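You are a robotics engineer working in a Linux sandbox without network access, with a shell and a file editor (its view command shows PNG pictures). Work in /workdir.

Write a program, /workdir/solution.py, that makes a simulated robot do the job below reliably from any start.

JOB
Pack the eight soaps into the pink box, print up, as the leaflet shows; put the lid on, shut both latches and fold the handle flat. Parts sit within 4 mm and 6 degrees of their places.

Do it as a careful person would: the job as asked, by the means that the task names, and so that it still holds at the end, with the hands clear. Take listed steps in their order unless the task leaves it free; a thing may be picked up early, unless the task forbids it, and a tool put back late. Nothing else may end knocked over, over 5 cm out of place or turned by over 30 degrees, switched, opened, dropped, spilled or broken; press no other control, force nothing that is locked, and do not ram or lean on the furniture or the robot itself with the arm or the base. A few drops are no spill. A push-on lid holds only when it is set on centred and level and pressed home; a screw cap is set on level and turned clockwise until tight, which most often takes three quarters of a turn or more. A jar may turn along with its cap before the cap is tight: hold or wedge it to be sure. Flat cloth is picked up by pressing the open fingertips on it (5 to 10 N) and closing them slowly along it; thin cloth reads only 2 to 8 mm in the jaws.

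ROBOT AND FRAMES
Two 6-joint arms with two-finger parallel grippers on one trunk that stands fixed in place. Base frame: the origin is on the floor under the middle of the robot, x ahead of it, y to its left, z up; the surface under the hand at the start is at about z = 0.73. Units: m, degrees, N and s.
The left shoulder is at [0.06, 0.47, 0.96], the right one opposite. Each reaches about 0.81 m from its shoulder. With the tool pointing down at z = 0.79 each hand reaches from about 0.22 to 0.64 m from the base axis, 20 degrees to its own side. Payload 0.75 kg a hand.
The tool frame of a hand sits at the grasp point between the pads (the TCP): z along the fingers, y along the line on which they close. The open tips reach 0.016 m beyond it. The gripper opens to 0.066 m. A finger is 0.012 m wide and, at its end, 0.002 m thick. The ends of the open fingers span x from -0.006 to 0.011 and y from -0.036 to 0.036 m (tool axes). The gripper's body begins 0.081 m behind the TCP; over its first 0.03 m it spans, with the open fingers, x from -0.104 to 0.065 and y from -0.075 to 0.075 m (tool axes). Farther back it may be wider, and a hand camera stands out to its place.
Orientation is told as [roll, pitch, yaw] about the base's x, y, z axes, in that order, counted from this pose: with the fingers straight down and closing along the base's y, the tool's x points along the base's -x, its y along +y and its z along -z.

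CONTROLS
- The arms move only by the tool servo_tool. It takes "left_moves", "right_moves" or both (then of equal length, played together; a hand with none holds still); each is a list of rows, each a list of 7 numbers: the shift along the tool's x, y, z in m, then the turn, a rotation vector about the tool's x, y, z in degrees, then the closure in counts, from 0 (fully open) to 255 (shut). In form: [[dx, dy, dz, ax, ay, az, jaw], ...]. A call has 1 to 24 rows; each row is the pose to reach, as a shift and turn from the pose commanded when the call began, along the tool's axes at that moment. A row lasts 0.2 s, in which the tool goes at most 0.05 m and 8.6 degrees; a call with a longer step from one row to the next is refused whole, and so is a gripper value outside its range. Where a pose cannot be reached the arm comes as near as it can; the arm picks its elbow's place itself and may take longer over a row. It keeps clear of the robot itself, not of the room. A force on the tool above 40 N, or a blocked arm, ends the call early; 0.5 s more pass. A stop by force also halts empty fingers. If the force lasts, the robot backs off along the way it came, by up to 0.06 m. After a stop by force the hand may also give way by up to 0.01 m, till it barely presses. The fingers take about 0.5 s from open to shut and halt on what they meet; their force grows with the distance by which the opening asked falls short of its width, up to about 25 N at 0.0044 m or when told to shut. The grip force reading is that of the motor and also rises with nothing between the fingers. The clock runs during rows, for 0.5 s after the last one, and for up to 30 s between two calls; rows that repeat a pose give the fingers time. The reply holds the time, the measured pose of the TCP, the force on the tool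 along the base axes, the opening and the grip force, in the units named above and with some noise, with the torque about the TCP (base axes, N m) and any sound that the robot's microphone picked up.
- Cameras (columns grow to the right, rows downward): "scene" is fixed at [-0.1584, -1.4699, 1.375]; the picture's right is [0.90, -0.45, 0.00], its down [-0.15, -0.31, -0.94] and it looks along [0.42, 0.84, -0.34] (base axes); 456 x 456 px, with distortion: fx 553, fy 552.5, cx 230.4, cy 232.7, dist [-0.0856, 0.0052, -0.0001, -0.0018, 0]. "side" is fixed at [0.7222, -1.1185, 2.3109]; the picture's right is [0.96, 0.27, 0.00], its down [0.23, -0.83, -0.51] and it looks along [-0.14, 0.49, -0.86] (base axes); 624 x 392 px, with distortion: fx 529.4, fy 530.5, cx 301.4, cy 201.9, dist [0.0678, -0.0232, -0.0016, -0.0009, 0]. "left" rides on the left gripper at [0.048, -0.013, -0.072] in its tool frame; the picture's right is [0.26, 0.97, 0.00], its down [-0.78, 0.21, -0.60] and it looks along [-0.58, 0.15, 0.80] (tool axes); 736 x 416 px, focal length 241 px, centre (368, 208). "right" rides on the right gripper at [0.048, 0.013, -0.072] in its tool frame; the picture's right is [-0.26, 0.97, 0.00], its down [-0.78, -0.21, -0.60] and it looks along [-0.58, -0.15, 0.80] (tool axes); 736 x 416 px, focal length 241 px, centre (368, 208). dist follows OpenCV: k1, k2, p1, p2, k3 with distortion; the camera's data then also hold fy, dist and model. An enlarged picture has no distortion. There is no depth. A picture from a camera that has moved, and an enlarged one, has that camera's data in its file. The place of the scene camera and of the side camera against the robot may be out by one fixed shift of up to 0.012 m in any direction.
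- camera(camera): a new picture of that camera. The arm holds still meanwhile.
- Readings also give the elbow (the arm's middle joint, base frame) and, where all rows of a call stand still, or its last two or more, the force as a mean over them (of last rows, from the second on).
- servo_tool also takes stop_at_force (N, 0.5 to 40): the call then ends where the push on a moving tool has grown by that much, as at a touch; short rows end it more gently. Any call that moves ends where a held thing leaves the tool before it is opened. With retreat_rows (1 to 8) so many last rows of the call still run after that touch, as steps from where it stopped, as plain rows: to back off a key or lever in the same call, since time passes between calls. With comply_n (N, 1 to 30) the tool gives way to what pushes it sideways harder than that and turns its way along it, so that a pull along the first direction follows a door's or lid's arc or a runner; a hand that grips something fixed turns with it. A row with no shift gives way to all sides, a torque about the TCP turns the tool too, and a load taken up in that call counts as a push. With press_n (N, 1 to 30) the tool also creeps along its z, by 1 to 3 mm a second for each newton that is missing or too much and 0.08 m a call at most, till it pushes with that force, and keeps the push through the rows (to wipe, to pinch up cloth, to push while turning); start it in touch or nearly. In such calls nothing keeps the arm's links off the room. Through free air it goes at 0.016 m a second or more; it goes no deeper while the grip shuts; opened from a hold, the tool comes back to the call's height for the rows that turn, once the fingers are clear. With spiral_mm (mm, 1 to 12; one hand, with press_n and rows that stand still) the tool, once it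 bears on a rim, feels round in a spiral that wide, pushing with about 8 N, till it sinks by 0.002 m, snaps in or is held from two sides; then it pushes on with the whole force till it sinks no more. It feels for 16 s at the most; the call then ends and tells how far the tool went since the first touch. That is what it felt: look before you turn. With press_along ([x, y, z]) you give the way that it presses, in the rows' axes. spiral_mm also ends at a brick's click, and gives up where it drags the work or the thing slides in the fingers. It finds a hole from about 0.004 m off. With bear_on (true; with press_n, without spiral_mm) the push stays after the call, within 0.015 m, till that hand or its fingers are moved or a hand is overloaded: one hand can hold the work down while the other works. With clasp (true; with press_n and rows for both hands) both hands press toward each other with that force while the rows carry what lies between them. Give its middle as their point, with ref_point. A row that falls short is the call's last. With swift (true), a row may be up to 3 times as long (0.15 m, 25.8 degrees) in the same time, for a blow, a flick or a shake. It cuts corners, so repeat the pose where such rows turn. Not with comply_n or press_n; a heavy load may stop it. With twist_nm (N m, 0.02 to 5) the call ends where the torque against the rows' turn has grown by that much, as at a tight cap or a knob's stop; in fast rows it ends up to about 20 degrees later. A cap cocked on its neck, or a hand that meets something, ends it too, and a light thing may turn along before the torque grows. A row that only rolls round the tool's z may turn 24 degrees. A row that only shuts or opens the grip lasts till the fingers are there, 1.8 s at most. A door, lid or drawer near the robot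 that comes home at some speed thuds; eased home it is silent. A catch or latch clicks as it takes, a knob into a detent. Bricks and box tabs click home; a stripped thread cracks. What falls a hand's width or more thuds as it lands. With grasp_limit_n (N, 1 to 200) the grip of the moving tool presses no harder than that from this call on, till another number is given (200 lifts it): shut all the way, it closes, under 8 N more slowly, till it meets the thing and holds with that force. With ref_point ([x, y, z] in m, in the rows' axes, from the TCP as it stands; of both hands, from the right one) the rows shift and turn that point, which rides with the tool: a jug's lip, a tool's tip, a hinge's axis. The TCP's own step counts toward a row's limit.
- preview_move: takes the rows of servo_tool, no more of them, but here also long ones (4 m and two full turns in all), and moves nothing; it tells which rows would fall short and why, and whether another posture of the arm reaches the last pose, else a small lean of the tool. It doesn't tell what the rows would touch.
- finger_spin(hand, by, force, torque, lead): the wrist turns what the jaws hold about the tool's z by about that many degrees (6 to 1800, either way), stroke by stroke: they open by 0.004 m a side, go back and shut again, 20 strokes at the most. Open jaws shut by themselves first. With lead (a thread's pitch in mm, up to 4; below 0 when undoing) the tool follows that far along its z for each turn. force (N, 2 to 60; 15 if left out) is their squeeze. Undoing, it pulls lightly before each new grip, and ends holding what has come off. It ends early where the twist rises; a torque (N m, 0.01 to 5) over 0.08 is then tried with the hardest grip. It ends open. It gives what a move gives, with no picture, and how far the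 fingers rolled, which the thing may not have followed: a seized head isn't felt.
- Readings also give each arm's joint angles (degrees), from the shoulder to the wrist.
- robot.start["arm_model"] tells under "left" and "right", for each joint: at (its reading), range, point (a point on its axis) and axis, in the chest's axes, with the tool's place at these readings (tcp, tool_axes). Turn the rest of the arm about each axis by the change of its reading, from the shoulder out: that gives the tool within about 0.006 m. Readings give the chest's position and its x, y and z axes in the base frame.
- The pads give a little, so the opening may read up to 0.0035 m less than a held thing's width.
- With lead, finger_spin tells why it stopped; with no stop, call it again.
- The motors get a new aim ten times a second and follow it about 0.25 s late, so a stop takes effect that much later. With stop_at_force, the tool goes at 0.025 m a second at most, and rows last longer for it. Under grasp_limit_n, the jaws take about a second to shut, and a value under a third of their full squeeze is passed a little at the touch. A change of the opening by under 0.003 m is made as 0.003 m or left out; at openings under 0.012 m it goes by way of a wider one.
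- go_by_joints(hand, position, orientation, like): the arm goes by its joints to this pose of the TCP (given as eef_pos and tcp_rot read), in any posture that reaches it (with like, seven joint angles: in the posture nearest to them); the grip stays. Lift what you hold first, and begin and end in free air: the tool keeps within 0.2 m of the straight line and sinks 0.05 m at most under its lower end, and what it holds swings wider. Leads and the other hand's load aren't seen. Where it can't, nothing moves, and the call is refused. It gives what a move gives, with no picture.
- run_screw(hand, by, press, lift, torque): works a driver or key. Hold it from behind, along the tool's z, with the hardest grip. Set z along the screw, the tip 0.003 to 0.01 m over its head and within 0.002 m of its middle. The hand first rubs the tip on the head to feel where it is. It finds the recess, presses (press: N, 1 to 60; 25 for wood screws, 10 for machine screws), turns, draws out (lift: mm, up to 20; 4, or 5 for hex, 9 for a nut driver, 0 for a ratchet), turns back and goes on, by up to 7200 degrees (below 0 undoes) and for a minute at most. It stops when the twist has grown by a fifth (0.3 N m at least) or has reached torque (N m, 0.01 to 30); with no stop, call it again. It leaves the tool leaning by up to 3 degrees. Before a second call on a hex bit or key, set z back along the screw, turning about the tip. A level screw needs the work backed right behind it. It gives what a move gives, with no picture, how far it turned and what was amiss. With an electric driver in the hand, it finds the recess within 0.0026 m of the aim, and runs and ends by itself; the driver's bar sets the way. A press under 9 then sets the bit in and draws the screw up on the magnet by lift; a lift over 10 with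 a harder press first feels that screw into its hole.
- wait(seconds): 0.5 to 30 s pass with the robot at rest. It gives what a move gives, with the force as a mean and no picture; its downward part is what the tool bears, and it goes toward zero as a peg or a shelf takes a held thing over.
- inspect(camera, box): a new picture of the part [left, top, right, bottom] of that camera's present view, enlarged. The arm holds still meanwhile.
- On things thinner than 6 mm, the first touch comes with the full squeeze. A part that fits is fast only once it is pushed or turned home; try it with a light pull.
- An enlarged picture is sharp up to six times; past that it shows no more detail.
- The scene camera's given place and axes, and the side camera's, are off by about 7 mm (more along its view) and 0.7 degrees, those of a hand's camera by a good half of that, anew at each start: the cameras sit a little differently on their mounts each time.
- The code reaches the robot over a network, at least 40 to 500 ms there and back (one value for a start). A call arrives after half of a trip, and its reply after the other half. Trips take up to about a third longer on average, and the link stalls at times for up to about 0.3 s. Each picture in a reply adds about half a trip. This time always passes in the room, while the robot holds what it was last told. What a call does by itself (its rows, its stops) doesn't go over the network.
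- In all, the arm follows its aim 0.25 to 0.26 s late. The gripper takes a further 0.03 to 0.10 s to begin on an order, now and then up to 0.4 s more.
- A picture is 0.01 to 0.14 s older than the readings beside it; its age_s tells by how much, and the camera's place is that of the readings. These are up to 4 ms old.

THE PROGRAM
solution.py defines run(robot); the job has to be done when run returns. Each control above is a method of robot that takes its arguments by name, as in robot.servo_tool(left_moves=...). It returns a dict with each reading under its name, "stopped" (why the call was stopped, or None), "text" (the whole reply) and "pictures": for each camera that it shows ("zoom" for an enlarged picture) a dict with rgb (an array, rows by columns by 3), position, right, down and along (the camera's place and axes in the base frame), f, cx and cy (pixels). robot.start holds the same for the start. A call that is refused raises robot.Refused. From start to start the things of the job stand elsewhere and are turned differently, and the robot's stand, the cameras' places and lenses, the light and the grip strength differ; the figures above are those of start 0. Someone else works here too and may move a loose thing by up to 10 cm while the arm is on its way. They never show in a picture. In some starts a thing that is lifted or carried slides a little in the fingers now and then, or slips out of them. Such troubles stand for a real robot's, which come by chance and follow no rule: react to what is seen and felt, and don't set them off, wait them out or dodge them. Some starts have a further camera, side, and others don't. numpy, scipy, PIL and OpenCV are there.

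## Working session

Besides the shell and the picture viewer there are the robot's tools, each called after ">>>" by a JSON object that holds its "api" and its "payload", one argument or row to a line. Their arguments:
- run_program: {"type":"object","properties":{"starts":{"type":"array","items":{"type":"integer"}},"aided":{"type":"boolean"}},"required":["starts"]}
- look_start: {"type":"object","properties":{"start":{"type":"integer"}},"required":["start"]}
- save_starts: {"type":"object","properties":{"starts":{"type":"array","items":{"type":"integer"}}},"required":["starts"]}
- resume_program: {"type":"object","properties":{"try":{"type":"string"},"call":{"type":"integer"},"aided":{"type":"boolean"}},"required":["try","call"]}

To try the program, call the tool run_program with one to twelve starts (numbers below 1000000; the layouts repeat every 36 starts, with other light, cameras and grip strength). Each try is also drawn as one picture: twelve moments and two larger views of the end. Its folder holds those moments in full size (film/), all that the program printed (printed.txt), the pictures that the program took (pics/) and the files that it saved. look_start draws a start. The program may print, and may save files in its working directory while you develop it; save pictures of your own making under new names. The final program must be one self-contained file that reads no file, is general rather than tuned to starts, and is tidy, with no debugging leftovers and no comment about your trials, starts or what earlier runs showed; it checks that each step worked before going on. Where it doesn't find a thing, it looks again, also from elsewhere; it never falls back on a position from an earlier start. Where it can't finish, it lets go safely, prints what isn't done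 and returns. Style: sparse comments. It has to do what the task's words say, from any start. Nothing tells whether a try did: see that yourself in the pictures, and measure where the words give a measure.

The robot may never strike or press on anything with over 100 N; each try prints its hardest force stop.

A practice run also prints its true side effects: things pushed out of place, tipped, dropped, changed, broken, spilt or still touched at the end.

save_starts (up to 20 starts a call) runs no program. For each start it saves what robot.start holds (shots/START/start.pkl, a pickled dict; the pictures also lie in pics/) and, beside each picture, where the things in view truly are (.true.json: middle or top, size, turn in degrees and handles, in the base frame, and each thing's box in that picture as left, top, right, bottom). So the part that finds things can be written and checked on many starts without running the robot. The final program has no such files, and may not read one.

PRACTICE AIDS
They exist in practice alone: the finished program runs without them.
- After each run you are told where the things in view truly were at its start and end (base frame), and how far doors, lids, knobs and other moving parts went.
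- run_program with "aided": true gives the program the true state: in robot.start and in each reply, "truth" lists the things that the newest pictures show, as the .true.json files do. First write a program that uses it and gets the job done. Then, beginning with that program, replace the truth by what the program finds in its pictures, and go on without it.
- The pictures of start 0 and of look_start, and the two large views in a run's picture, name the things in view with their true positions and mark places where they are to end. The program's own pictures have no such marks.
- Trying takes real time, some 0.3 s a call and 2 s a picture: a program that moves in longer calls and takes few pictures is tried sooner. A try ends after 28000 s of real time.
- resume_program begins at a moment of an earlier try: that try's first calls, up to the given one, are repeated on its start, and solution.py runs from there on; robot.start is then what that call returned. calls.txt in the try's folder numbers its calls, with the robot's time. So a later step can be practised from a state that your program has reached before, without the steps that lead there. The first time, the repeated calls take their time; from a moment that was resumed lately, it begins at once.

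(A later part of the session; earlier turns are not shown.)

>>> {"api": "resume_program", "payload": {
  "try": "013_start4",
  "call": 423,
  "aided": true
}}

```text
start 4: the program ran to its end; ended at 921 s after 181 calls; force stops 0; side effects: none; picture: runs/020_start4/film.png
truly, at the start (base frame, m): storage box middle [0.468, -0.27, 0.805], turned 104.0 degrees; soap pack middle [0.291, 0.196, 0.747], turned -96.0 degrees; soap pack middle [0.477, -0.015, 0.747], turned -96.0 degrees; soap pack middle [0.586, 0.16, 0.745], turned -129.0 degrees; soap pack middle [0.302, 0.013, 0.752], turned 83.0 degrees; soap pack middle [0.482, 0.163, 0.752], turned -90.0 degrees; soap pack middle [0.386, 0.005, 0.747], turned -88.0 degrees; soap pack middle [0.581, 0.008, 0.747], turned -103.0 degrees; soap pack middle [0.378, 0.165, 0.745], turned -95.0 degrees; soap box lid middle [0.467, -0.631, 0.741], turned -176.0 degrees; pink box left latch middle [0.506, -0.421, 0.841], turned to 168.0 degrees (shut 0.0, open 168.0); soap lid carry handle middle [0.467, -0.631, 0.773], turned to 90.0 degrees (shut 0.0, open 90.0)
truly, at the end (base frame, m): storage box middle [0.468, -0.272, 0.805], turned 104.0 degrees; soap box lid middle [0.468, -0.272, 0.88], turned 104.0 degrees; pink box left latch middle [0.508, -0.43, 0.87], turned to 0.0 degrees (shut 0.0, open 168.0); soap lid carry handle middle [0.493, -0.266, 0.887], turned to -0.0 degrees (shut 0.0, open 90.0)
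truly, parts that move: pink box left latch turns from 0 (shut) to 168 (open) degrees: 168 at the start, -0 to 168 on the way, 0 at the end; soap lid carry handle turns from 0 (shut) to 90 (open) degrees: 90 at the start, -0 to 90 on the way, -0 at the end; pink box right latch turns from 0 (shut) to 168 (open) degrees: 167.9 at the start, -0 to 167.9 on the way, 0 at the end
 [('rl', 107.5), ('ch', 81.3), ('ll', 0.0), [0.468, -0.27, 104.0]]
at (16, -17) [-2.   1.4  3.5] [ 2.6 -4.3 -2.8] [-0.2  2.   0.1 -0.5  0.6  0.2] [('rl', 91.8), ('ch', 81.3), ('ll', 0.0), [0.468, -0.27, 104.0]]
at (22, -25) [-1.8 -1.8  7.4] [ 0.1 -1.   1.9] [-0.5 -0.4  0.4 -1.1  0.5  0.4] [('rl', 86.2), ('ch', 81.3), ('ll', 0.0), [0.468, -0.27, 104.0]]
at (14, -33) [ 1.4 -0.1 -1.1] [-3.4  4.2  2.4] [-0.5 -0.4 -0.4 -0.7  0.4  0. ] [('rl', 86.2), ('ch', 81.3), ('ll', 0.0), [0.468, -0.27, 104.0]]
at (14, -33) [ 1.3 -0.1 -1.1] [-3.4  4.2  2.4] [-0.5 -0.4 -0.4 -0.6  0.4  0. ] [('rl', 86.2), ('ch', 81.3), ('ll', 0.0), [0.468, -0.27, 104.0]]
at (-3, -33) [ 0.4  1.3 -1.6] [-1.9  4.   1.5] [-0.5 -0.3 -0.1 -0.7  0.5  0.1] [('rl', 86.2), ('ch', 81.3), ('ll', 0.0), [0.468, -0.27, 104.0]]
at (0, -23) [-3.   0.9  1.1] [ 3.  -3.9 -3.1] [-0.2  2.3  0.6 -0.9  0.6  0.3] [('rl', 86.2), ('ch', 81.3), ('ll', 0.0), [0.468, -0.27, 104.0]]
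at (9, -17) [-1.7  0.4  3.7] [ 3.2 -3.6 -3.6] [-0.3  2.1  0.2 -1.   0.6  0.3] [('rl', 86.2), ('ch', 81.3), ('ll', 0.0), [0.468, -0.27, 104.0]]
at (16, -8) [-1.7  0.9  4.6] [ 3.  -2.9 -3.2] [-0.3  1.8  0.1 -1.   0.3  0.3] [('rl', 69.2), ('ch', 81.3), ('ll', 0.0), [0.468, -0.27, 104.0]]
at (19, 4) [-2.8  0.6  3.1] [ 3.  -3.8 -3.3] [-0.2  2.2  0.4 -0.5  0.4  0.1] [('rl', 36.9), ('ch', 81.3), ('ll', 0.0), [0.468, -0.27, 104.0]]
at (16, 13) [-0.4  0.  -2.6] [-0.6  0.3 -2.7] [-0.2  2.4  0.  -0.7  0.2  0.1] [('rl', 28.6), ('ch', 81.3), ('ll', 0.0), [0.468, -0.27, 104.0]]
at (11, 18) [ 0.3  0.8 -3.8] [-0.3  1.2 -1.6] [-0.4  2.3  0.  -0.5  0.4 -0.3] [('rl', 8.4), ('ch', 81.3), ('ll', 0.0), [0.468, -0.27, 104.0]]
   [153] ! heard: click
at (6, 18) [ 2.2 -0.1 -1.4] [-5.1 10.2  3.8] [-0.5 -0.4 -0.6 -0.3  0.2 -0.1] [('rl', -0.0), ('ch', 81.3), ('ll', 0.0), [0.468, -0.272, 104.0]]
   [158] l sees b0.93  
surprise 1 [-2.3 -2.2 -1.1]
lip 10 0.419 0.008
latch True True [('rl', 0.0), ('ch', 81.3), ('ll', 0.0), [0.468, -0.272, 104.0]]
-- checkpoint 158 cpu 4 wall 147
   [161] r sees b0.98  
handle score 0.0116
handle -8.0 [('ch', 81.3), ('ll', 0.0), ('rl', 0.0), [0.468, -0.272, 104.0]]
pushed [ 1.8 -0.1 -2.5] [-7.9 -3.8 -0.8]
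   [169] r sees b0.98  
handle score 0.0118
handle -72.0 [('ll', 0.0), ('ch', 23.0), ('rl', 0.0), [0.468, -0.272, 104.0]]
pushed [0.7 1.2 5. ] [-2.1 -1.3 11.4]
   [179] r sees b0.98  
handle score 0.0144
handle -90.0 [('ll', 0.0), ('ch', -0.0), ('rl', 0.0), [0.468, -0.272, 104.0]]
-- checkpoint 179 cpu 4 wall 171
The box is packed and shut.
```

```bash
cd /workdir && wc -l dev/src/*.py dev/*.py | tail -60 && head -120 runs/020_start4/printed.txt | cut -c1-220
```

```text
   200 dev/src/a_core.py
   355 dev/src/b_vision.py
    98 dev/src/c_world.py
    64 dev/src/d_room.py
   178 dev/src/e_arm.py
   212 dev/src/f_plan.py
   242 dev/src/g_look.py
   179 dev/src/h_handle.py
   152 dev/src/i_pack.py
   209 dev/src/j_close.py
    39 dev/src/k_run.py
    13 dev/an5.py
    42 dev/base0.py
    14 dev/build.py
    87 dev/dbg.py
    24 dev/e2.py
    29 dev/e3.py
    29 dev/e4.py
    20 dev/e5.py
    19 dev/e6.py
    83 dev/fitbox.py
    97 dev/fitbox2.py
    69 dev/fitfinger.py
    29 dev/fitkin.py
    34 dev/fitleaf.py
    21 dev/fitlid.py
    27 dev/lg.py
    88 dev/mkprint.py
    15 dev/mont.py
     3 dev/r1.py
    35 dev/r2.py
    15 dev/r3.py
    35 dev/r4.py
    34 dev/r5.py
     4 dev/r6.py
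    28 dev/reach.py
  1983 dev/sol.py
     8 dev/sub.py
    14 dev/t17.py
     5 dev/t18.py
    15 dev/t19.py
    19 dev/t20.py
    19 dev/t21.py
    19 dev/t22.py
    10 dev/t23.py
    14 dev/t24.py
    14 dev/t_box.py
    21 dev/t_latch.py
    25 dev/t_latch2.py
    21 dev/t_lid.py
    34 dev/t_plan.py
    28 dev/t_reach.py
    21 dev/t_regrip.py
  5092 total
   [3] r sees b0.91  
surprise 25 [-13.1   5.9   5.7]
   [5] r sees b0.78  
surprise 5 [0.  0.1 2.6]
stroke right -10 88 [-19.4063  23.1632  68.7452  75.9752 105.3209 -43.167 ]
   [9] r sees   
surprise 50 [-0.2 -0.5 -0.6]
at (14, -33) [-0.4 -0.4  0.9] [ 2.7 -0.9 -2.5] [-0.   2.9  1.6 -0.3 -0.6 -0.8] [('ll', 167.9), ('ch', 81.4), [0.468, -0.27, 104.0]]
at (-3, -33) [ 0.4 -0.8 -1.7] [ 3.9 -2.  -2.8] [ 0.1  3.2  1.7 -0.3 -0.6 -0.8] [('ll', 167.9), ('ch', 81.4), [0.468, -0.27, 104.0]]
at (-3, -24) [-0.6 -1.3 -1.7] [ 2.7 -0.2 -4.7] [ 0.1  3.3  1.5 -0.2 -0.1 -0.6] [('ll', 168.0), ('ch', 81.4), [0.468, -0.27, 104.0]]
at (7, -22) [ 2.4 -2.4 -1.9] [-2.7  1.3 -1.6] [-0.   1.1  1.2 -0.2 -0.2 -0.4] [('ll', 139.7), ('ch', 81.4), [0.468, -0.27, 104.0]]
at (16, -17) [ 2.7 -0.7  0.8] [-3.7  0.9  1.2] [-0.   1.1  1.3 -0.3 -0.3 -0.9] [('ll', 126.0), ('ch', 81.4), [0.468, -0.27, 104.0]]
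at (22, -25) [ 2.3 -1.   1.3] [-3.7  2.2  2.1] [-0.1  0.9  1.4 -0.5 -0.3 -0.9] [('ll', 126.0), ('ch', 81.4), [0.468, -0.27, 104.0]]
at (14, -33) [1.1 0.4 1.1] [-0.1  0.1  1.3] [ 0.2  0.9  1.8 -0.3 -0.6 -1. ] [('ll', 126.0), ('ch', 81.4), [0.468, -0.27, 104.0]]
at (14, -33) [1.  0.4 1. ] [-0.1  0.1  1.3] [ 0.2  0.9  1.8 -0.3 -0.6 -1. ] [('ll', 126.0), ('ch', 81.4), [0.468, -0.27, 104.0]]
at (-3, -33) [-0.1 -0.7  0.8] [ 3.  -1.9 -2. ] [ 0.3  2.6  1.3 -0.2 -0.7 -0.4] [('ll', 126.0), ('ch', 81.4), [0.468, -0.27, 104.0]]
at (0, -23) [ 2.8 -2.2 -2.7] [ 0.6  0.4 -3. ] [ 0.1  3.1  1.  -0.1 -0.2 -0.4] [('ll', 121.6), ('ch', 81.4), [0.468, -0.27, 104.0]]
at (9, -17) [ 1.1 -2.3 -2.9] [ 0.1  1.  -2.7] [-0.1  3.1  1.1 -0.5 -0.3 -0.6] [('ll', 103.3), ('ch', 81.3), [0.468, -0.27, 104.0]]
at (16, -8) [ 2.8 -0.7 -2.5] [ 0.5  0.9 -3.1] [ 0.   3.2  1.4 -0.2 -0.2 -0.9] [('ll', 80.9), ('ch', 81.3), [0.468, -0.27, 104.0]]
at (19, 4) [ 0.1 -0.1 -2.4] [ 2.6 -2.2 -2.2] [ 0.3  3.3  1.7 -0.4 -0.3 -0.5] [('ll', 54.0), ('ch', 81.3), [0.468, -0.27, 104.0]]
at (16, 13) [-0.4  0.9 -2.3] [ 4.8 -3.1 -2.7] [ 0.1  3.4  2.1 -0.2 -0.9 -0.6] [('ll', 33.3), ('ch', 81.3), [0.468, -0.27, 104.0]]
at (11, 18) [-1.2  1.2 -2.3] [ 3.9 -2.9 -2.5] [ 0.1  3.   1.5 -0.2 -0.4 -0.6] [('ll', 7.7), ('ch', 81.3), [0.468, -0.27, 104.0]]
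   [41] ! heard: click
at (6, 18) [ 1.6  0.9 -2. ] [ 5.2 -4.3 -3.1] [ 0.4  2.9  1.6 -0.1 -0.4 -0.6] [('ll', -0.0), ('ch', 81.3), [0.468, -0.27, 104.0]]
   [44] r sees b0.82  
surprise 2 [-0.1  1.5 -2.2]
lip 8 0.521 -0.0
latch True True [('ll', 0.0), ('ch', 81.3), [0.468, -0.27, 104.0]]
-- checkpoint 44 cpu 1 wall 45
   [48] l sees b0.90  
surprise 8 [  0.6  19.1 -17.8]
   [51] l sees b0.70  
surprise 1 [-2.2 -0.5  0.4]
stroke left 0 88 [ -48.8222   18.8255   62.4918 -139.8772   46.3413   57.0154]
   [56] l sees   
surprise 1 [-0.5  0.  -0.5]
at (14, -33) [ 0.1  1.  -0.7] [-1.2  1.2  1.9] [-0.7  0.  -0.  -1.1  1.   0.6] [('rl', 167.9), ('ch', 81.3), ('ll', 0.0), [0.468, -0.27, 104.0]]
at (-3, -33) [ 2.3  0.6 -2.1] [-2.6  2.7  0.6] [-0.7 -0.2 -0.6 -0.9  0.   0.1] [('rl', 167.9), ('ch', 81.3), ('ll', 0.0), [0.468, -0.27, 104.0]]
at (-3, -24) [-0.8  1.3 -3.9] [ 0.9 -0.7 -3.1] [-0.4  2.2 -0.1 -0.4  0.6 -0.1] [('rl', 167.9), ('ch', 81.3), ('ll', 0.0), [0.468, -0.27, 104.0]]
at (7, -22) [ 1.3  0.4 -1.1] [ 3.4 -3.3 -3.9] [-0.2  2.  -0.  -0.5  0.6  0. ] [('rl', 167.9), ('ch', 81.3), ('ll', 0.0), [0.468, -0.27, 104.0]]
at (16, -17) [1.1 1.2 0.2] [ 2.7 -3.7 -3.1] [-0.2  1.8 -0.1 -0.6  0.8 -0. ] [('rl', 167.9), ('ch', 81.3), ('ll', 0.0), [0.468, -0.27, 104.0]]
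at (22, -25) [-0.7 -2.3  5. ] [ 1.  -0.6  0.3] [-0.3 -0.1  0.6 -0.6  0.6  0.2] [('rl', 167.9), ('ch', 81.3), ('ll', 0.0), [0.468, -0.27, 104.0]]
at (14, -33) [-0.2  0.8  1.7] [-2.6  3.7  1.6] [-0.6 -0.2 -0.3 -0.7  0.1  0.1] [('rl', 167.9), ('ch', 81.3), ('ll', 0.0), [0.468, -0.27, 104.0]]
at (14, -33) [-0.2  0.8  1.6] [-2.6  3.7  1.6] [-0.6 -0.2 -0.3 -0.7  0.   0.1] [('rl', 167.9), ('ch', 81.3), ('ll', 0.0), [0.468, -0.27, 104.0]]
at (-3, -33) [ 0.6 -0.1 -0.7] [-2.7  3.3  2.3] [-0.2 -0.1 -0.3 -0.3 -0.  -0.1] [('rl', 167.9), ('ch', 81.3), ('ll', 0.0), [0.468, -0.27, 104.0]]
at (0, -23) [ 1.6  0.9 -5.6] [ 3.1 -4.2 -3.3] [-0.2  2.  -0.1 -0.5  0.4 -0. ] [('rl', 167.9), ('ch', 81.3), ('ll', 0.0), [0.468, -0.27, 104.0]]
at (9, -17) [ 0.5  2.3 -3.7] [ 2.9 -4.3 -3.6] [-0.2  2.2  0.3 -0.9  0.8  0.5] [('rl', 160.1), ('ch', 81.3), ('ll', 0.0), [0.468, -0.27, 104.0]]
at (16, -8) [ 1.7  2.  -7.1] [ 1.9 -3.1 -5.3] [-0.1  2.3 -0.2 -0.4  0.6 -0. ] [('rl', 136.4), ('ch', 81.3), ('ll', 0.0), [0.468, -0.27, 104.0]]
at (19, 4) [  3.1   2.2 -12.1] [ 0.9 -0.6 -5.6] [-0.3  2.4 -0.4 -0.9  0.3  0.2] [('rl', 116.4), ('ch', 81.3), ('ll', 0.0), [0.468, -0.27, 104.0]]
   [97] l sees b1.00  
surprise 1 [-0.7  1.4 -0.3]
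lip 10 0.409 -0.004
latch False True [('rl', 111.4), ('ch', 81.3), ('ll', 0.0), [0.468, -0.27, 104.0]]
   [100] l sees b0.97  
surprise 0 [-1.3 -0.1 -0.4]
   [103] l sees b0.68  
surprise 2 [-1.9 -1.7 -0.2]
stroke left 0 88 [ -50.2136   20.8793   65.6779 -142.6232   49.9614   61.8505]
   [107] l sees b0.66  
surprise 26 [-3.5  0.8 -1.7]
at (14, -33) [-0.3 -0.1 -2.1] [-3.3  3.   2.6] [-0.5 -0.1 -0.1 -0.3  0.5 -0.1] [('rl', 111.4), ('ch', 81.3), ('ll', 0.0), [0.468, -0.27, 104.0]]
at (-3, -33) [ 0.2  0.3 -0.3] [-2.4  2.2  1.4] [-0.6  0.  -0.1 -1.   0.8  0.5] [('rl', 111.4), ('ch', 81.3), ('ll', 0.0), [0.468, -0.27, 104.0]]
at (-3, -24) [-1.8  1.1  2. ] [ 3.2 -3.5 -2.7] [-0.4  2.   0.1 -0.6  0.4  0. ] [('rl', 111.4), ('ch', 81.3), ('ll', 0.0), [0.468, -0.27, 104.0]]
at (7, -22) [-2.   0.1  3.3] [ 2.3 -4.  -2.8] [-0.3  2.1  0.3 -1.   0.7  0.5] [('rl', 107.5), ('ch', 81.3), ('ll', 0.0), [0.468, -0.27, 104.0]]
at (16, -17) [-2.   1.4  3.5] [ 2.6 -4.3 -2.8] [-0.2  2.   0.1 -0.5  0.6  0.2] [('rl', 91.8), ('ch', 81.3), ('ll', 0.0), [0.468, -0.27, 104.0]]
at (22, -25) [-1.8 -1.8  7.4] [ 0.1 -1.   1.9] [-0.5 -0.4  0.4 -1.1  0.5  0.4] [('rl', 86.2), ('ch', 81.3), ('ll', 0.0), [0.468, -0.27, 104.0]]
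at (14, -33) [ 1.4 -0.1 -1.1] [-3.4  4.2  2.4] [-0.5 -0.4 -0.4 -0.7  0.4  0. ] [('rl', 86.2), ('ch', 81.3), ('ll', 0.0), [0.468, -0.27, 104.0]]
at (14, -33) [ 1.3 -0.1 -1.1] [-3.4  4.2  2.4] [-0.5 -0.4 -0.4 -0.6  0.4  0. ] [('rl', 86.2), ('ch', 81.3), ('ll', 0.0), [0.468, -0.27, 104.0]]
at (-3, -33) [ 0.4  1.3 -1.6] [-1.9  4.   1.5] [-0.5 -0.3 -0.1 -0.7  0.5  0.1] [('rl', 86.2), ('ch', 81.3), ('ll', 0.0), [0.468, -0.27, 104.0]]
at (0, -23) [-3.   0.9  1.1] [ 3.  -3.9 -3.1] [-0.2  2.3  0.6 -0.9  0.6  0.3] [('rl', 86.2), ('ch', 81.3), ('ll', 0.0), [0.468, -0.27, 104.0]]
at (9, -17) [-1.7  0.4  3.7] [ 3.2 -3.6 -3.6] [-0.3  2.1  0.2 -1.   0.6  0.3] [('rl', 86.2), ('ch', 81.3), ('ll', 0.0), [0.468, -0.27, 104.0]]
at (16, -8) [-1.7  0.9  4.6] [ 3.  -2.9 -3.2] [-0.3  1.8  0.1 -1.   0.3  0.3] [('rl', 69.2), ('ch', 81.3), ('ll', 0.0), [0.468, -0.27, 104.0]]
at (19, 4) [-2.8  0.6  3.1] [ 3.  -3.8 -3.3] [-0.2  2.2  0.4 -0.5  0.4  0.1] [('rl', 36.9), ('ch', 81.3), ('ll', 0.0), [0.468, -0.27, 104.0]]
at (16, 13) [-0.4  0.  -2.6] [-0.6  0.3 -2.7] [-0.2  2.4  0.  -0.7  0.2  0.1] [('rl', 28.6), ('ch', 81.3), ('ll', 0.0), [0.468, -0.27, 104.0]]
at (11, 18) [ 0.3  0.8 -3.8] [-0.3  1.2 -1.6] [-0.4  2.3  0.  -0.5  0.4 -0.3] [('rl', 8.4), ('ch', 81.3), ('ll', 0.0), [0.468, -0.27, 104.0]]
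   [153] ! heard: click
at (6, 18) [ 2.2 -0.1 -1.4] [-5.1 10.2  3.8] [-0.5 -0.4 -0.6 -0.3  0.2 -0.1] [('rl', -0.0), ('ch', 81.3), ('ll', 0.0), [0.468, -0.272, 104.0]]
   [158] l sees b0.93  
surprise 1 [-2.3 -2.2 -1.1]
lip 10 0.419 0.008
latch True True [('rl', 0.0), ('ch', 81.3), ('ll', 0.0), [0.468, -0.272, 104.0]]
-- checkpoint 158 cpu 4 wall 147
   [161] r sees b0.98  
handle score 0.0116
handle -8.0 [('ch', 81.3), ('ll', 0.0), ('rl', 0.0), [0.468, -0.272, 104.0]]
pushed [ 1.8 -0.1 -2.5] [-7.9 -3.8 -0.8]
   [169] r sees b0.98  
handle score 0.0118
handle -72.0 [('ll', 0.0), ('ch', 23.0), ('rl', 0.0), [0.468, -0.272, 104.0]]
pushed [0.7 1.2 5. ] [-2.1 -1.3 11.4]
   [179] r sees b0.98  
handle score 0.0144
handle -90.0 [('ll', 0.0), ('ch', -0.0), ('rl', 0.0), [0.468, -0.272, 104.0]]
-- checkpoint 179 cpu 4 wall 171
The box is packed and shut.
```

```bash
cd /workdir && cat dev/src/a_core.py dev/src/b_vision.py | cut -c1-200
```

```text
"""Pack eight soaps into the pink box, put the lid on, shut the latches, fold the handle."""
import base64
import itertools

import cv2
import numpy as np
from scipy.spatial.transform import Rotation

# ---------------------------------------------------------------- poses (4 x 4, or stacks of them)

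DEG = np.pi / 180
TABLE = 0.73


def pose(p=(0, 0, 0), R=np.eye(3)):
    p, R = np.asarray(p, float), np.asarray(R)
    T = np.zeros(np.broadcast_shapes(p.shape[:-1], R.shape[:-2]) + (4, 4))
    T[..., :3, :3], T[..., :3, 3], T[..., 3, 3] = R, p, 1
    return T


def shift(x=0.0, y=0.0, z=0.0):
    return pose(np.stack(np.broadcast_arrays(x, y, z), -1))


def up(height):
    return shift(z=height)


def turn(axis, degrees):
    c, s = np.cos(degrees * DEG), np.sin(degrees * DEG)
    i, j = ((1, 2), (2, 0), (0, 1))['xyz'.index(axis)]
    T = np.tile(np.eye(4), np.shape(c) + (1, 1))
    T[..., i, i], T[..., i, j], T[..., j, i], T[..., j, j] = c, -s, s, c
    return T


def flat(x, y, yaw, z=TABLE):
    return shift(x, y, z) @ turn('z', yaw)


def inv(T):
    R = np.swapaxes(T[..., :3, :3], -1, -2)
    return pose(-(R @ T[..., :3, 3:])[..., 0], R)


def apply(T, points):
    return np.asarray(points) @ np.swapaxes(T[..., :3, :3], -1, -2) + T[..., None, :3, 3]


def from_twist(twist):
    """Shift in m, then rotation vector in radians."""
    return pose(twist[..., :3], Rotation.from_rotvec(twist[..., 3:]).as_matrix())


def to_twist(T):
    return np.concatenate([T[..., :3, 3], Rotation.from_matrix(T[..., :3, :3]).as_rotvec()], -1)


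def adjoint(T):
    R = T[:3, :3]
    return np.block([[R, np.cross(T[:3, 3], R.T).T], [np.zeros((3, 3)), R]])


def between(A, B, parts):
    """Poses at these parts of the straight way from A to B."""
    return A @ from_twist(np.outer(parts, to_twist(inv(A) @ B)))


def yaw_of(T):
    return np.arctan2(T[..., 1, 0], T[..., 0, 0]) / DEG


def tilt_of(T):
    return np.arccos(np.clip(T[..., 2, 2], -1, 1)) / DEG


def wrap(degrees, period=360):
    return (degrees + period / 2) % period - period / 2


def norm(v):
    return np.linalg.norm(v, axis=-1)


def unit(v):
    return v / (norm(v)[..., None] + 1e-12)


def spread(metres, degrees):
    return np.array([metres] * 3 + [degrees * DEG] * 3)


def grid(*axes):
    return np.stack(np.meshgrid(*axes, indexing='ij'), -1).reshape(-1, len(axes))


# ---------------------------------------------------------------- the robot

HANDS = ('right', 'left')
SHOULDER = {'left': np.array([0.06, 0.47, 0.96]), 'right': np.array([0.06, -0.47, 0.96])}
UPPER_ARM, FOREARM, HAND = 0.3059, 0.3, 0.2
# Joints: azimuth, upper arm elevation, elbow bend, forearm roll, wrist bend, wrist roll.
JOINT_LOW = np.array([-110, 8, 6, -170, 10, -171])
JOINT_HIGH = np.array([110, 135, 150, 170, 123, 171])
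DOWN = pose(R=np.diag([-1.0, 1.0, -1.0]))
TIP = shift(0.0035, 0, 0.0156)
OPEN = 0.066


def joint_frames(hand, q):
    T, frames = pose(SHOULDER[hand]), []
    angles = np.moveaxis(q * [1, -1, 1, 1, 1, 1], -1, 0)
    for axis, angle, length in zip('zyyxyx', angles, (0, UPPER_ARM, FOREARM, 0, 0, HAND)):
        T = T @ turn(axis, angle)
        frames.append(T)
        T = T @ shift(length)
    return frames + [T @ turn('y', 90)]


def forward(hand, q):
    return joint_frames(hand, q)[-1]


def joints(hand, T):
    """Joint angles for a tool pose; beyond reach the elbow bend turns negative."""
    wrist = T[..., :3, 3] - HAND * T[..., :3, 2] - SHOULDER[hand]
    cos = (norm(wrist) ** 2 - UPPER_ARM ** 2 - FOREARM ** 2) / (2 * UPPER_ARM * FOREARM)
    bend = np.arccos(np.clip(cos, -1, 1))
    azimuth = np.arctan2(wrist[..., 1], wrist[..., 0]) / DEG
    rise = (np.arctan2(wrist[..., 2], norm(wrist[..., :2]))
            + np.arctan2(FOREARM * np.sin(bend), UPPER_ARM + FOREARM * np.cos(bend))) / DEG
    M = inv(turn('z', azimuth) @ turn('y', bend / DEG - rise)) @ T @ turn('y', -90)
    return np.stack([azimuth, rise, bend / DEG - 100 * np.maximum(cos - 1, 0),
                     np.arctan2(M[..., 1, 0], -M[..., 2, 0]) / DEG,
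                     np.arccos(np.clip(M[..., 0, 0], -1, 1)) / DEG,
                     np.arctan2(M[..., 0, 1], M[..., 0, 2]) / DEG], -1)


def joint_margin(q):
    return np.minimum(q - JOINT_LOW, JOINT_HIGH - q).min(-1)


def gravity_torques(hand, q, load):
    frames = joint_frames(hand, q)
    elbow, wrist, tool = (frames[i][..., :3, 3] for i in (2, 4, 6))
    gripper = (wrist + tool) / 2 - 0.01 * frames[6][..., :3, 0]
    torques = []
    for i, axis in ((1, 1), (2, 1), (3, 0), (4, 1)):
        masses = ((elbow, 1.0 * (i < 2)), (wrist, 1.0 * (i < 3)), (gripper, 0.9), (tool, load))
        moment = sum(mass * (place - frames[i][..., :3, 3]) for place, mass in masses)
        torques.append((np.cross(moment, [0, 0, -9.8]) * frames[i][..., :3, axis]).sum(-1))
    return np.stack(torques, -1) * [-1, 1, 1, 1]


def finger_points(gap, heights=(0, 0.01, 0.02, 0.035, 0.057, 0.067)):
    """Corners of one finger's cross-sections at these heights over its tip, in the tool frame."""
    return np.array([[x, gap / 2 + y, 0.0156 - h] for h in heights
                     for x in (-0.0011 - 0.38 * h, 0.0079 + 0.21 * h + 0.3 * max(h - 0.035, 0))
                     for y in (0.09 * h, min(0.0023 + 0.42 * h, 0.028))])


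# ---------------------------------------------------------------- the things

SOAP = {'red': np.array([0.113, 0.058, 0.035]), 'green': np.array([0.121, 0.060, 0.044]),
        'cream': np.array([0.113, 0.056, 0.030])}
NAMES = {'box': 'box', 'lid': 'lid', 'leaflet': 'leaflet', **{kind: kind + ' soap' for kind in SOAP}}
MASS = {'red': 0.202, 'green': 0.28, 'cream': 0.165, 'lid': 0.2}

# The box's frame lies in the middle of its foot, the lid's in the middle of its lower edge,
# a soap's in the middle of its printed face; x runs along each. Outlines are half length,
# half width and corner radius.
BOX_HEIGHT, BOX_FLOOR, SKIRT = 0.15, 0.003, 0.0157
RIM_OUT, RIM_IN = np.array([0.1462, 0.095, 0.0384]), np.array([0.1354, 0.084, 0.0287])
FOOT_OUT, FOOT_IN = np.array([0.1157, 0.0666, 0.021]), np.array([0.1141, 0.0647, 0.019])
BRACKET = np.array([0.1606, 0.0459, 0.137])
LID_OUT, LID_SEAT = np.array([0.1513, 0.1, 0.0425]), 0.139


def outline_distance(points, outline):
    q = np.abs(points[..., :2]) - outline[..., :2] + outline[..., 2:]
    return norm(np.maximum(q, 0)) + np.minimum(q.max(-1), 0) - outline[..., 2]


def outline_points(outline, z, along=18, across=8, corner=5):
    """Points and outward normals round a rounded rectangle."""
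    a, b, r = outline
    angles = (np.arange(4 * corner) + 0.5) / corner * np.pi / 2
    rows = [[np.sign(c) * (a - r) + r * c, np.sign(s) * (b - r) + r * s, z, c, s, 0]
            for c, s in zip(np.cos(angles), np.sin(angles))]
    for s in (1, -1):
        rows += [[t * (a - r), s * b, z, 0, s, 0] for t in np.linspace(-1, 1, along)]
        rows += [[s * a, t * (b - r), z, s, 0, 0] for t in np.linspace(-1, 1, across)]
    return np.hsplit(np.array(rows), 2)


def block_corners(low, high):
    return grid(*zip(low, high))


# ---------------------------------------------------------------- pictures

PRINT_CELL = 0.001
PRINTS = {kind: cv2.imdecode(np.frombuffer(base64.b64decode(text), np.uint8), 0).astype(np.float32)
          for kind, text in PRINT_PICTURES.items()}


def blur(image, sigma):
    return cv2.GaussianBlur(image, (0, 0), sigma)


def sample(image, pixels):
    maps = (pixels - 0.5).astype(np.float32).reshape(-1, pixels.shape[-2], 2)
    return cv2.remap(image, maps, None, cv2.INTER_LINEAR).reshape(pixels.shape[:-1] + image.shape[2:])


class View:
    """A hand camera's picture. Poses given to the fitting functions are in this camera's frame."""

    def __init__(self, picture, balance=1.0):
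        self.rgb = blur(picture['rgb'].astype(np.float32), 0.6) * np.float32(balance)
        self.grey = self.rgb.mean(2)
        self.f, self.centre = picture['f'], np.array([picture['cx'], picture['cy']])
        self.free = np.zeros(self.grey.shape, np.float32)
        self.free[4:-4, 4:-4] = 1

    def project(self, points):
        return points[..., :2] / np.maximum(points[..., 2:], 0.004) * self.f + self.centre

    def hide(self, points, margin=4):
        points = points[points[:, 2] > 0.01]
        if len(points) < 3:
            return
        hull = cv2.convexHull(np.round(self.project(points)).astype(np.int32))
        cv2.fillConvexPoly(self.free, hull, 0)
        cv2.polylines(self.free, [hull], True, 0, 2 * margin)

    def hide_fingers(self, mount, gap):
        for side in (1, -1):
            self.hide(apply(inv(mount), finger_points(gap, (0, 0.057, 0.072, 0.086)) * [1, side, 1]))

    def rectify(self, image, T, shape, cell):
        """The x-y plane of T as a picture with x to the right and y down, and where it is seen."""
        rows, columns = ((np.arange(n) - (n - 1) / 2) * cell for n in shape)
        points = rows[:, None, None] * T[:3, 1] + columns[:, None] * T[:3, 0] + T[:3, 3]
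        pixels = self.project(points)
        coarse = 0.4 * cell * self.f / max(T[2, 3], 0.05)
        seen = (sample(self.free, pixels) > 0.99) & (points[..., 2] > 0.02)
        return sample(blur(image, coarse) if coarse > 0.6 else image, pixels), seen.astype(np.float32)


class Sighting:
    """A thing's pose in the camera frame, with the information on a twist applied before it."""

    def __init__(self, T, information, match, seen):
        self.T, self.information, self.match, self.seen = T, information, match, seen


# ---------------------------------------------------------------- colours

def ramp(value, low, high):
    return np.clip((value - low) / (high - low), 0, 1)


def redness(rgb):
    return (rgb[..., 0] - rgb[..., 1]) / (rgb[..., 0] + rgb[..., 1] + 10)


def yellowness(rgb):
    return (rgb[..., 1] - rgb[..., 2]) / (rgb[..., 1] + rgb[..., 2] + 10)


def blueness(rgb):
    return (rgb[..., 2] - rgb[..., 0]) / (rgb[..., 2] + rgb[..., 0] + 10)


def pinkness(rgb):
    return np.exp(-((redness(rgb) - 0.15) / 0.095) ** 4)


def colour_map(view, kind):
    red, yellow = redness(view.rgb), yellowness(view.rgb)
    if kind == 'red':
        return ramp(red, 0.2, 0.33)
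    if kind == 'green':
        return ramp(-red, 0.03, 0.08) * ramp(yellow, 0.04, 0.12)
    if kind == 'box':
        return pinkness(view.rgb) * ramp(-yellow, -0.08, -0.04)
    level = np.percentile(view.grey[view.free > 0], 35)
    bright = ramp(view.grey / level, 1.1, 1.4) * ramp(-np.abs(red), -0.09, -0.06)
    return bright * ramp(yellow, 0.01, 0.045) if kind == 'cream' else bright


def find_blobs(view, camera, kind, half, z, count, margin=0.012, cell=0.005):
    """Likely places (x, y, yaw) of a rectangle of this colour at height z, best first."""
    middle = np.array([0.55, -0.22])
    shape = (int(1.6 / cell) | 1, int(0.9 / cell) | 1)
    colour, seen = view.rectify(colour_map(view, kind), inv(camera) @ shift(*middle, z), shape, cell)
    colour = (colour - 0.4) * seen
    n = int((norm(half) + margin) / cell) + 1
    cells = grid(*[np.arange(-n, n + 1) * cell] * 2)[:, ::-1]
    yaws, scores = np.arange(0, 180, 7.5), []
    for yaw in yaws:
        outside = (np.abs(cells @ turn('z', yaw)[:2, :2]) - half).max(1).reshape(2 * n + 1, -1)
        kernel = np.where(outside < 0, 1, -0.5 * (outside < margin)) / (outside < 0).sum()
        scores.append(cv2.filter2D(colour, -1, kernel.astype(np.float32), borderType=cv2.BORDER_CONSTANT))
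    best, turns, found = np.max(scores, 0), np.argmax(scores, 0), []
    while len(found) < count and best.max() > 0.15:
        row, column = np.unravel_index(best.argmax(), shape)
        place = middle + (np.array([column, row]) - (np.array(shape[::-1]) - 1) / 2) * cell
        found.append((*place, yaws[turns[row, column]]))
        cv2.circle(best, (int(column), int(row)), int(1.8 * half[1] / cell), 0, -1)
    return found


# ---------------------------------------------------------------- soaps, by their print

def print_detail(patch, seen, sigma):
    def mean(image, s):
        return blur(image * seen, s) / (blur(seen, s) + 1e-3)

    detail = mean(patch, sigma) - mean(patch, 3.5 * sigma)
    energy = mean(detail ** 2, 9)
    return detail / np.sqrt(energy + 0.3 * energy[seen > 0].mean() + 1e-3)


def search_print(view, kind, T, reach, turns):
    """The poses near T at which the print fits best, one for each turn, best first."""
    cell = 2 * PRINT_CELL
    model = cv2.resize(PRINTS[kind], None, fx=0.5, fy=0.5, interpolation=cv2.INTER_AREA)
    model = print_detail(model, np.ones_like(model), 0.9)
    n, found = int(reach / cell), []
    for angle in turns:
        turned = T @ turn('z', angle)
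        patch, seen = view.rectify(view.grey, turned, np.add(model.shape, 2 * n), cell)
        if seen.sum() > 0.25 * model.size:
            scores = cv2.matchTemplate(print_detail(patch, seen, 0.9) * seen, model, cv2.TM_CCORR)
            _, score, _, (column, row) = cv2.minMaxLoc(scores)
            found.append((score, turned @ shift((column - n) * cell, (row - n) * cell)))
    return [T for _, T in sorted(found, key=lambda item: -item[0])]


def fit_print(view, kind, T):
    model = PRINTS[kind]
    rows, columns = ((np.arange(n) - (n - 1) / 2) * PRINT_CELL for n in model.shape)
    points = grid(rows, columns, [0.0])[:, [1, 0, 2]]
    finest = max(0.8, 0.7 * norm(T[:3, 3]) / view.f / PRINT_CELL)
    for sigma in (2.5, 2.5, 2, 2, 1.5, 1.5, 1, 1, 0, 0, 0):
        sigma = max(sigma, finest)
        patch, seen = view.rectify(view.grey, T, model.shape, PRINT_CELL)
        weight = cv2.erode(seen, np.ones((3, 3)), borderValue=0).ravel()
        if weight.mean() < 0.2:
            return None
        wanted, got = print_detail(model, seen, sigma), print_detail(patch, seen, sigma)
        down, right = np.gradient((wanted + got) / 2, PRINT_CELL)
        ray = points - inv(T)[:3, 3]
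        slope = np.c_[right.ravel(), down.ravel()]
        slope = np.c_[slope, -(slope * ray[:, :2]).sum(1) / ray[:, 2]]
        J = np.c_[slope, np.cross(points, slope)]
        error = (wanted - got).ravel()
        robust = weight / (1 + blur((wanted - got) ** 2, 2).ravel() / 0.25)
        information = J.T * robust @ J / (10 * sigma ** 2 * (error ** 2 @ robust / robust.sum() + 0.02))
        normal = J.T * robust @ J + np.diag(spread(0.002, 1.5 if sigma > 1.8 else 4) ** -2)
        T = T @ from_twist(np.linalg.solve(normal, J.T @ (robust * error)))
    wanted, got = wanted.ravel() * weight, got.ravel() * weight
    back = adjoint(inv(T))
    return Sighting(T, back.T @ information @ back, wanted @ got / (norm(wanted) * norm(got)), weight.mean())


def see_soap(view, kind, T, reach=0.012, turns=(-8, -4, 0, 4, 8), tries=2):
    for guess in search_print(view, kind, T, reach, turns)[:tries]:
        sighting = fit_print(view, kind, guess)
        if sighting and sighting.match > 0.6:
            return sighting
    return None


# ---------------------------------------------------------------- fingers, box and lid, by their edges

def edge_pixels(view, T, points, along, outward):
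    pixels = view.project(apply(T, points))
    normals = unit(view.project(apply(T, points + 1e-4 * along)) - pixels)[:, ::-1] * [1, -1]
    side = ((view.project(apply(T, points + 1e-4 * outward)) - pixels) * normals).sum(1)
    return pixels, normals * np.sign(side)[:, None]


def find_edges(view, pixels, normals, radius, rate):
    """How far along its normal the edge lies from each pixel, and how clear it is."""
    steps = np.arange(-radius - 2, radius + 2.01, 0.5)
    line = pixels[:, None] + steps[:, None] * normals[:, None]
    tangents = (normals[:, ::-1] * [1, -1])[:, None]
    profile = np.mean([sample(view.rgb, line + k * tangents) for k in (-3, -1.5, 0, 1.5, 3)], 0)
    slope, steps, each = norm(profile[:, 5:-3] - profile[:, 3:-5]), steps[4:-4], np.arange(len(pixels))
    score = rate(profile[:, :-8], profile[:, 8:]) * np.sqrt(slope / (slope.max(1, keepdims=True) + 1e-6))
    k = np.clip((score * np.exp(-0.5 * (steps / radius) ** 2)).argmax(1), 3, len(steps) - 4)
    clear = score[each, k]
    k = k - 2 + np.argmax([slope[each, k + i] for i in range(-2, 3)], 0)
    a, b, c = (slope[each, k + i] for i in (-1, 0, 1))
    offsets = steps[k] + 0.5 * np.clip(0.5 * (a - c) / np.minimum(a - 2 * b + c, -1e-6), -1, 1)
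    return offsets, clear * (sample(view.free, pixels + offsets[:, None] * normals) > 0.99)


def fit_edges(view, T, edges, radii, prior=spread(0.02, 5)):
    """edges(eye) gives the visible points, their directions along and outward, and a rating of colours."""
    moved = np.zeros(6)
    for radius in radii:
        points, along, outward, rate = edges(inv(T)[:3, 3])
        pixels, normals = edge_pixels(view, T, points, along, outward)
        offsets, clear = find_edges(view, pixels, normals, radius, rate)
        shown = (sample(view.free, pixels) > 0.99) & (apply(T, points)[:, 2] > 0.02)
        used = shown & (clear > 0.25)
        if used.sum() < 12:
            return None
        targets, normals = (pixels + offsets[:, None] * normals)[used], normals[used]
        for _ in range(5):
            P = apply(T, points[used])
            error = ((targets - view.project(P)) * normals).sum(1)
            slope = np.c_[normals, -(normals * P[:, :2]).sum(1) / P[:, 2]] * view.f / P[:, 2:]
            J = np.c_[slope, np.cross(P, slope)]
            weight = 1 / (1 + (error / max(0.5, radius / 4 - 0.3)) ** 2)
            information = J.T * weight @ J
            step = np.linalg.solve(information + np.diag(prior ** -2.0), J.T @ (weight * error) - moved / prior ** 2)
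            T, moved = from_twist(step) @ T, moved + step
    return Sighting(T, information, (np.abs(error) < 1).sum() / shown.sum(), shown.mean())


def pink_edge(inner, outer):
    return pinkness(inner) * ramp(np.abs(redness(inner) - redness(outer)), 0, 0.1)


def brighter(a, b):
    return np.log((a.sum(-1) + 10) / (b.sum(-1) + 10))


def finger_edges(gap):
    lines = (((0.00856, 0.0023, 0.01555), (0.01587, 0.01735, -0.02), np.linspace(0.08, 0.7, 10)),
             ((0.0079, -0.0001, 0.01555), (-0.00114, -0.0001, 0.01555), np.linspace(0.3, 0.75, 5)),
             ((-0.00114, -0.0001, 0.01555), (-0.02105, 0.0054, -0.04), np.linspace(0.08, 0.9, 12)))
    points = np.vstack([a + np.outer(parts, np.subtract(b, a)) for a, b, parts in lines])
    along = np.vstack([np.tile(np.subtract(b, a), (len(parts), 1)) for a, b, parts in lines])
    one = (points + [0, gap / 2, 0], along, points - [0, 0.008, -0.015])
    both = [np.vstack([v, v * [1, -1, 1]]) for v in one]
    return lambda eye: (*both, lambda inner, outer: ramp(brighter(outer, inner), 0, 0.5))


def see_fingers(view, mount, gap):
    edges = finger_edges(gap)
    points, along, outward, _ = edges(None)
    T = inv(mount)
    normals = edge_pixels(view, T, points, along, outward)[1]
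    shifts = grid(*[np.arange(-0.013, 0.0131, 0.001)] * 3)
    pixels = view.project(apply(T, points) + shifts[:, None])
    light = np.log(blur(view.grey, 1.5) + 5)
    score = np.clip(sample(light, pixels + 3 * normals) - sample(light, pixels - 3 * normals), -0.2, 0.35)
    return fit_edges(view, pose(shifts[score.sum(1).argmax()]) @ T, edges, (6, 4, 3, 3), spread(0.006, 0.3))


def box_edges(eye):
    def ray_at(points, z):
        return points + (eye - points) * (z - points[:, 2:]) / (eye[2] - points[:, 2:] + 1e-9)

    def facing(points, outward):
        return (unit(eye - points) * outward).sum(1)

    top, opening = outline_points(RIM_OUT, BOX_HEIGHT), outline_points(RIM_IN, BOX_HEIGHT)
    skirt, foot = outline_points(RIM_OUT, BOX_HEIGHT - SKIRT), outline_points(FOOT_OUT, 0.001)
    ends = grid([1, -1], np.linspace(-0.8, 0.8, 6), [1]) * BRACKET
    bracket = ends, np.sign(ends) * [1, 0, 0]
    parts = ((opening, np.full(len(opening[0]), True)),
             (top, facing(*top) < 0),
             (skirt, (facing(*skirt) > 0.02) & (facing(*skirt) < 0.2) & (np.abs(skirt[0][:, 1]) > 0.065)),
             (foot, (facing(*foot) > 0.2) & (np.abs(foot[0][:, 1]) > 0.065)
              & (outline_distance(ray_at(foot[0], BOX_HEIGHT - SKIRT), RIM_OUT) > 0.004)),
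             (bracket, (facing(*bracket) < 0) & (outline_distance(ray_at(ends, BOX_HEIGHT), RIM_OUT) > 0.003)))
    points, outward = (np.vstack([part[i][visible] for part, visible in parts]) for i in (0, 1))
    is_opening = (np.arange(len(points)) < len(opening[0]))[:, None]

    def rate(inner, outer):
        return np.where(is_opening, pinkness(outer) * ramp(brighter(outer, inner), 0, 0.2), pink_edge(inner, outer))

    return points, np.cross([0, 0, 1], outward), outward, rate


LID_PROFILE = np.array([[0, 0], [0, 0.0107], [0.0009, 0.0127], [0.002, 0.0135]])


def lid_edges(eye):
    points, outward = outline_points(LID_OUT, 0, corner=8)
    rays = unit(eye - points)
    near = (rays * outward).sum(1)
    keep = (np.abs(points[:, 1]) > 0.052) & ((near > 0.2) | (rays[:, 2] > 0.25))
    points, outward, near = points[keep], outward[keep], near[keep]
    rings = points - LID_PROFILE[:, None, :1] * outward + LID_PROFILE[:, None, 1:] * [0, 0, 1]
    outermost = (((rings - eye) * outward).sum(-1) / np.maximum(eye[2] - rings[..., 2], 0.01)).argmax(0) * (near < 0)

    def rate(inner, outer):
        contrast = np.maximum(ramp(brighter(inner, outer), 0, 0.25), ramp(redness(outer) - redness(inner), 0.03, 0.1))
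        return contrast * ramp(-redness(inner), -0.09, -0.05)

    return (rings[outermost, np.arange(len(points))], np.cross([0, 0, 1], outward),
            outward - np.outer(near, [0, 0, 1]), rate)


def wall_edges(eye):
    """The foot of the box and the upright outlines of its corners, where the lid and the latches don't hide them."""
    foot, outward = outline_points(FOOT_OUT, 0, 0, 0, 30)
    rising = outline_points(RIM_IN + FOOT_OUT - FOOT_IN, BOX_HEIGHT, 0, 0, 30)[0] - foot
    shown = ((eye - foot) * np.cross(np.cross([0, 0, 1], outward), rising)).sum(1) > 0
    turning, parts = np.flatnonzero(shown != np.roll(shown, 1)), np.linspace(0.1, 0.8, 10)
    corners = np.repeat(turning, len(parts))
    upright = foot[corners] + np.tile(parts, len(turning))[:, None] * rising[corners], rising[corners], outward[corners]
    foot, outward = outline_points(FOOT_OUT, 0.001, 8, 4, 2)
    near = (unit(eye - foot) * outward).sum(1) > 0.2
    level = foot[near], np.cross([0, 0, 1], outward[near]), outward[near] - [0, 0, 1]
    points, along, outward = (np.vstack(pair) for pair in zip(upright, level))
    x, y, z = np.abs(ray := np.linspace(points, eye, 80)).transpose(2, 0, 1)
    hidden = (((outline_distance(ray, LID_OUT) < 0.004) & (np.abs(z - 0.146) < 0.016))
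              | ((np.abs(x - 0.165) < 0.024) & (y < 0.035) & (np.abs(z - 0.126) < 0.031))
              | ((x < 0.165) & (y < 0.049) & (np.abs(z - 0.128) < 0.012))).any(0)
    return points[~hidden], along[~hidden], outward[~hidden], pink_edge


def bracket_edges(eye):
    """The dark gaps over and under the bar that carries a latch, which show from about its own height."""
    points = grid([np.sign(eye[0]) * 0.1595], np.linspace(-0.03, 0.03, 8) if eye[2] < 0.16 else [], [0.1292, 0.138])
    return (points, np.zeros_like(points) + [0, 1, 0], (points - [0, 0, 0.134]) * [0, 0, 1],
            lambda inner, outer: pinkness(inner) * ramp(brighter(inner, outer), 0, 0.3))


def closed_edges(eye):
    """The box with its lid on."""
    seat = np.array([0, 0, LID_SEAT])
    points, *rest = lid_edges(eye - seat)
    *edges, rates = zip((points + seat, *rest), wall_edges(eye), bracket_edges(eye))
    part = np.repeat([0, 1, 2], [len(points) for points in edges[0]])[:, None]
    return (*map(np.vstack, edges), lambda inner, outer: np.choose(part, [rate(inner, outer) for rate in rates]))


def search_outline(view, T, edges, reach=54):
    """T shifted across the picture to where the edges fit best."""
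    points, along, outward, rate = edges(inv(T)[:3, 3])
    if not len(points):
        return T
    pixels, normals = edge_pixels(view, T, points, along, outward)
    shifts = grid(*[np.arange(-reach, reach + 1, 2)] * 2)
    pixels, across = pixels[:, None] + shifts, 3 * normals[:, None]
    score = rate(sample(view.rgb, pixels - across), sample(view.rgb, pixels + across)) * sample(view.free, pixels)
    return shift(*shifts[score.sum(0).argmax()] * np.median(apply(T, points)[:, 2]) / view.f) @ T


def see_outline(view, T, edges, radii=(12, 8, 6, 4, 3, 3), match=0.5):
    sighting = fit_edges(view, T, edges, radii)
    return sighting if sighting and sighting.match > match else None
```

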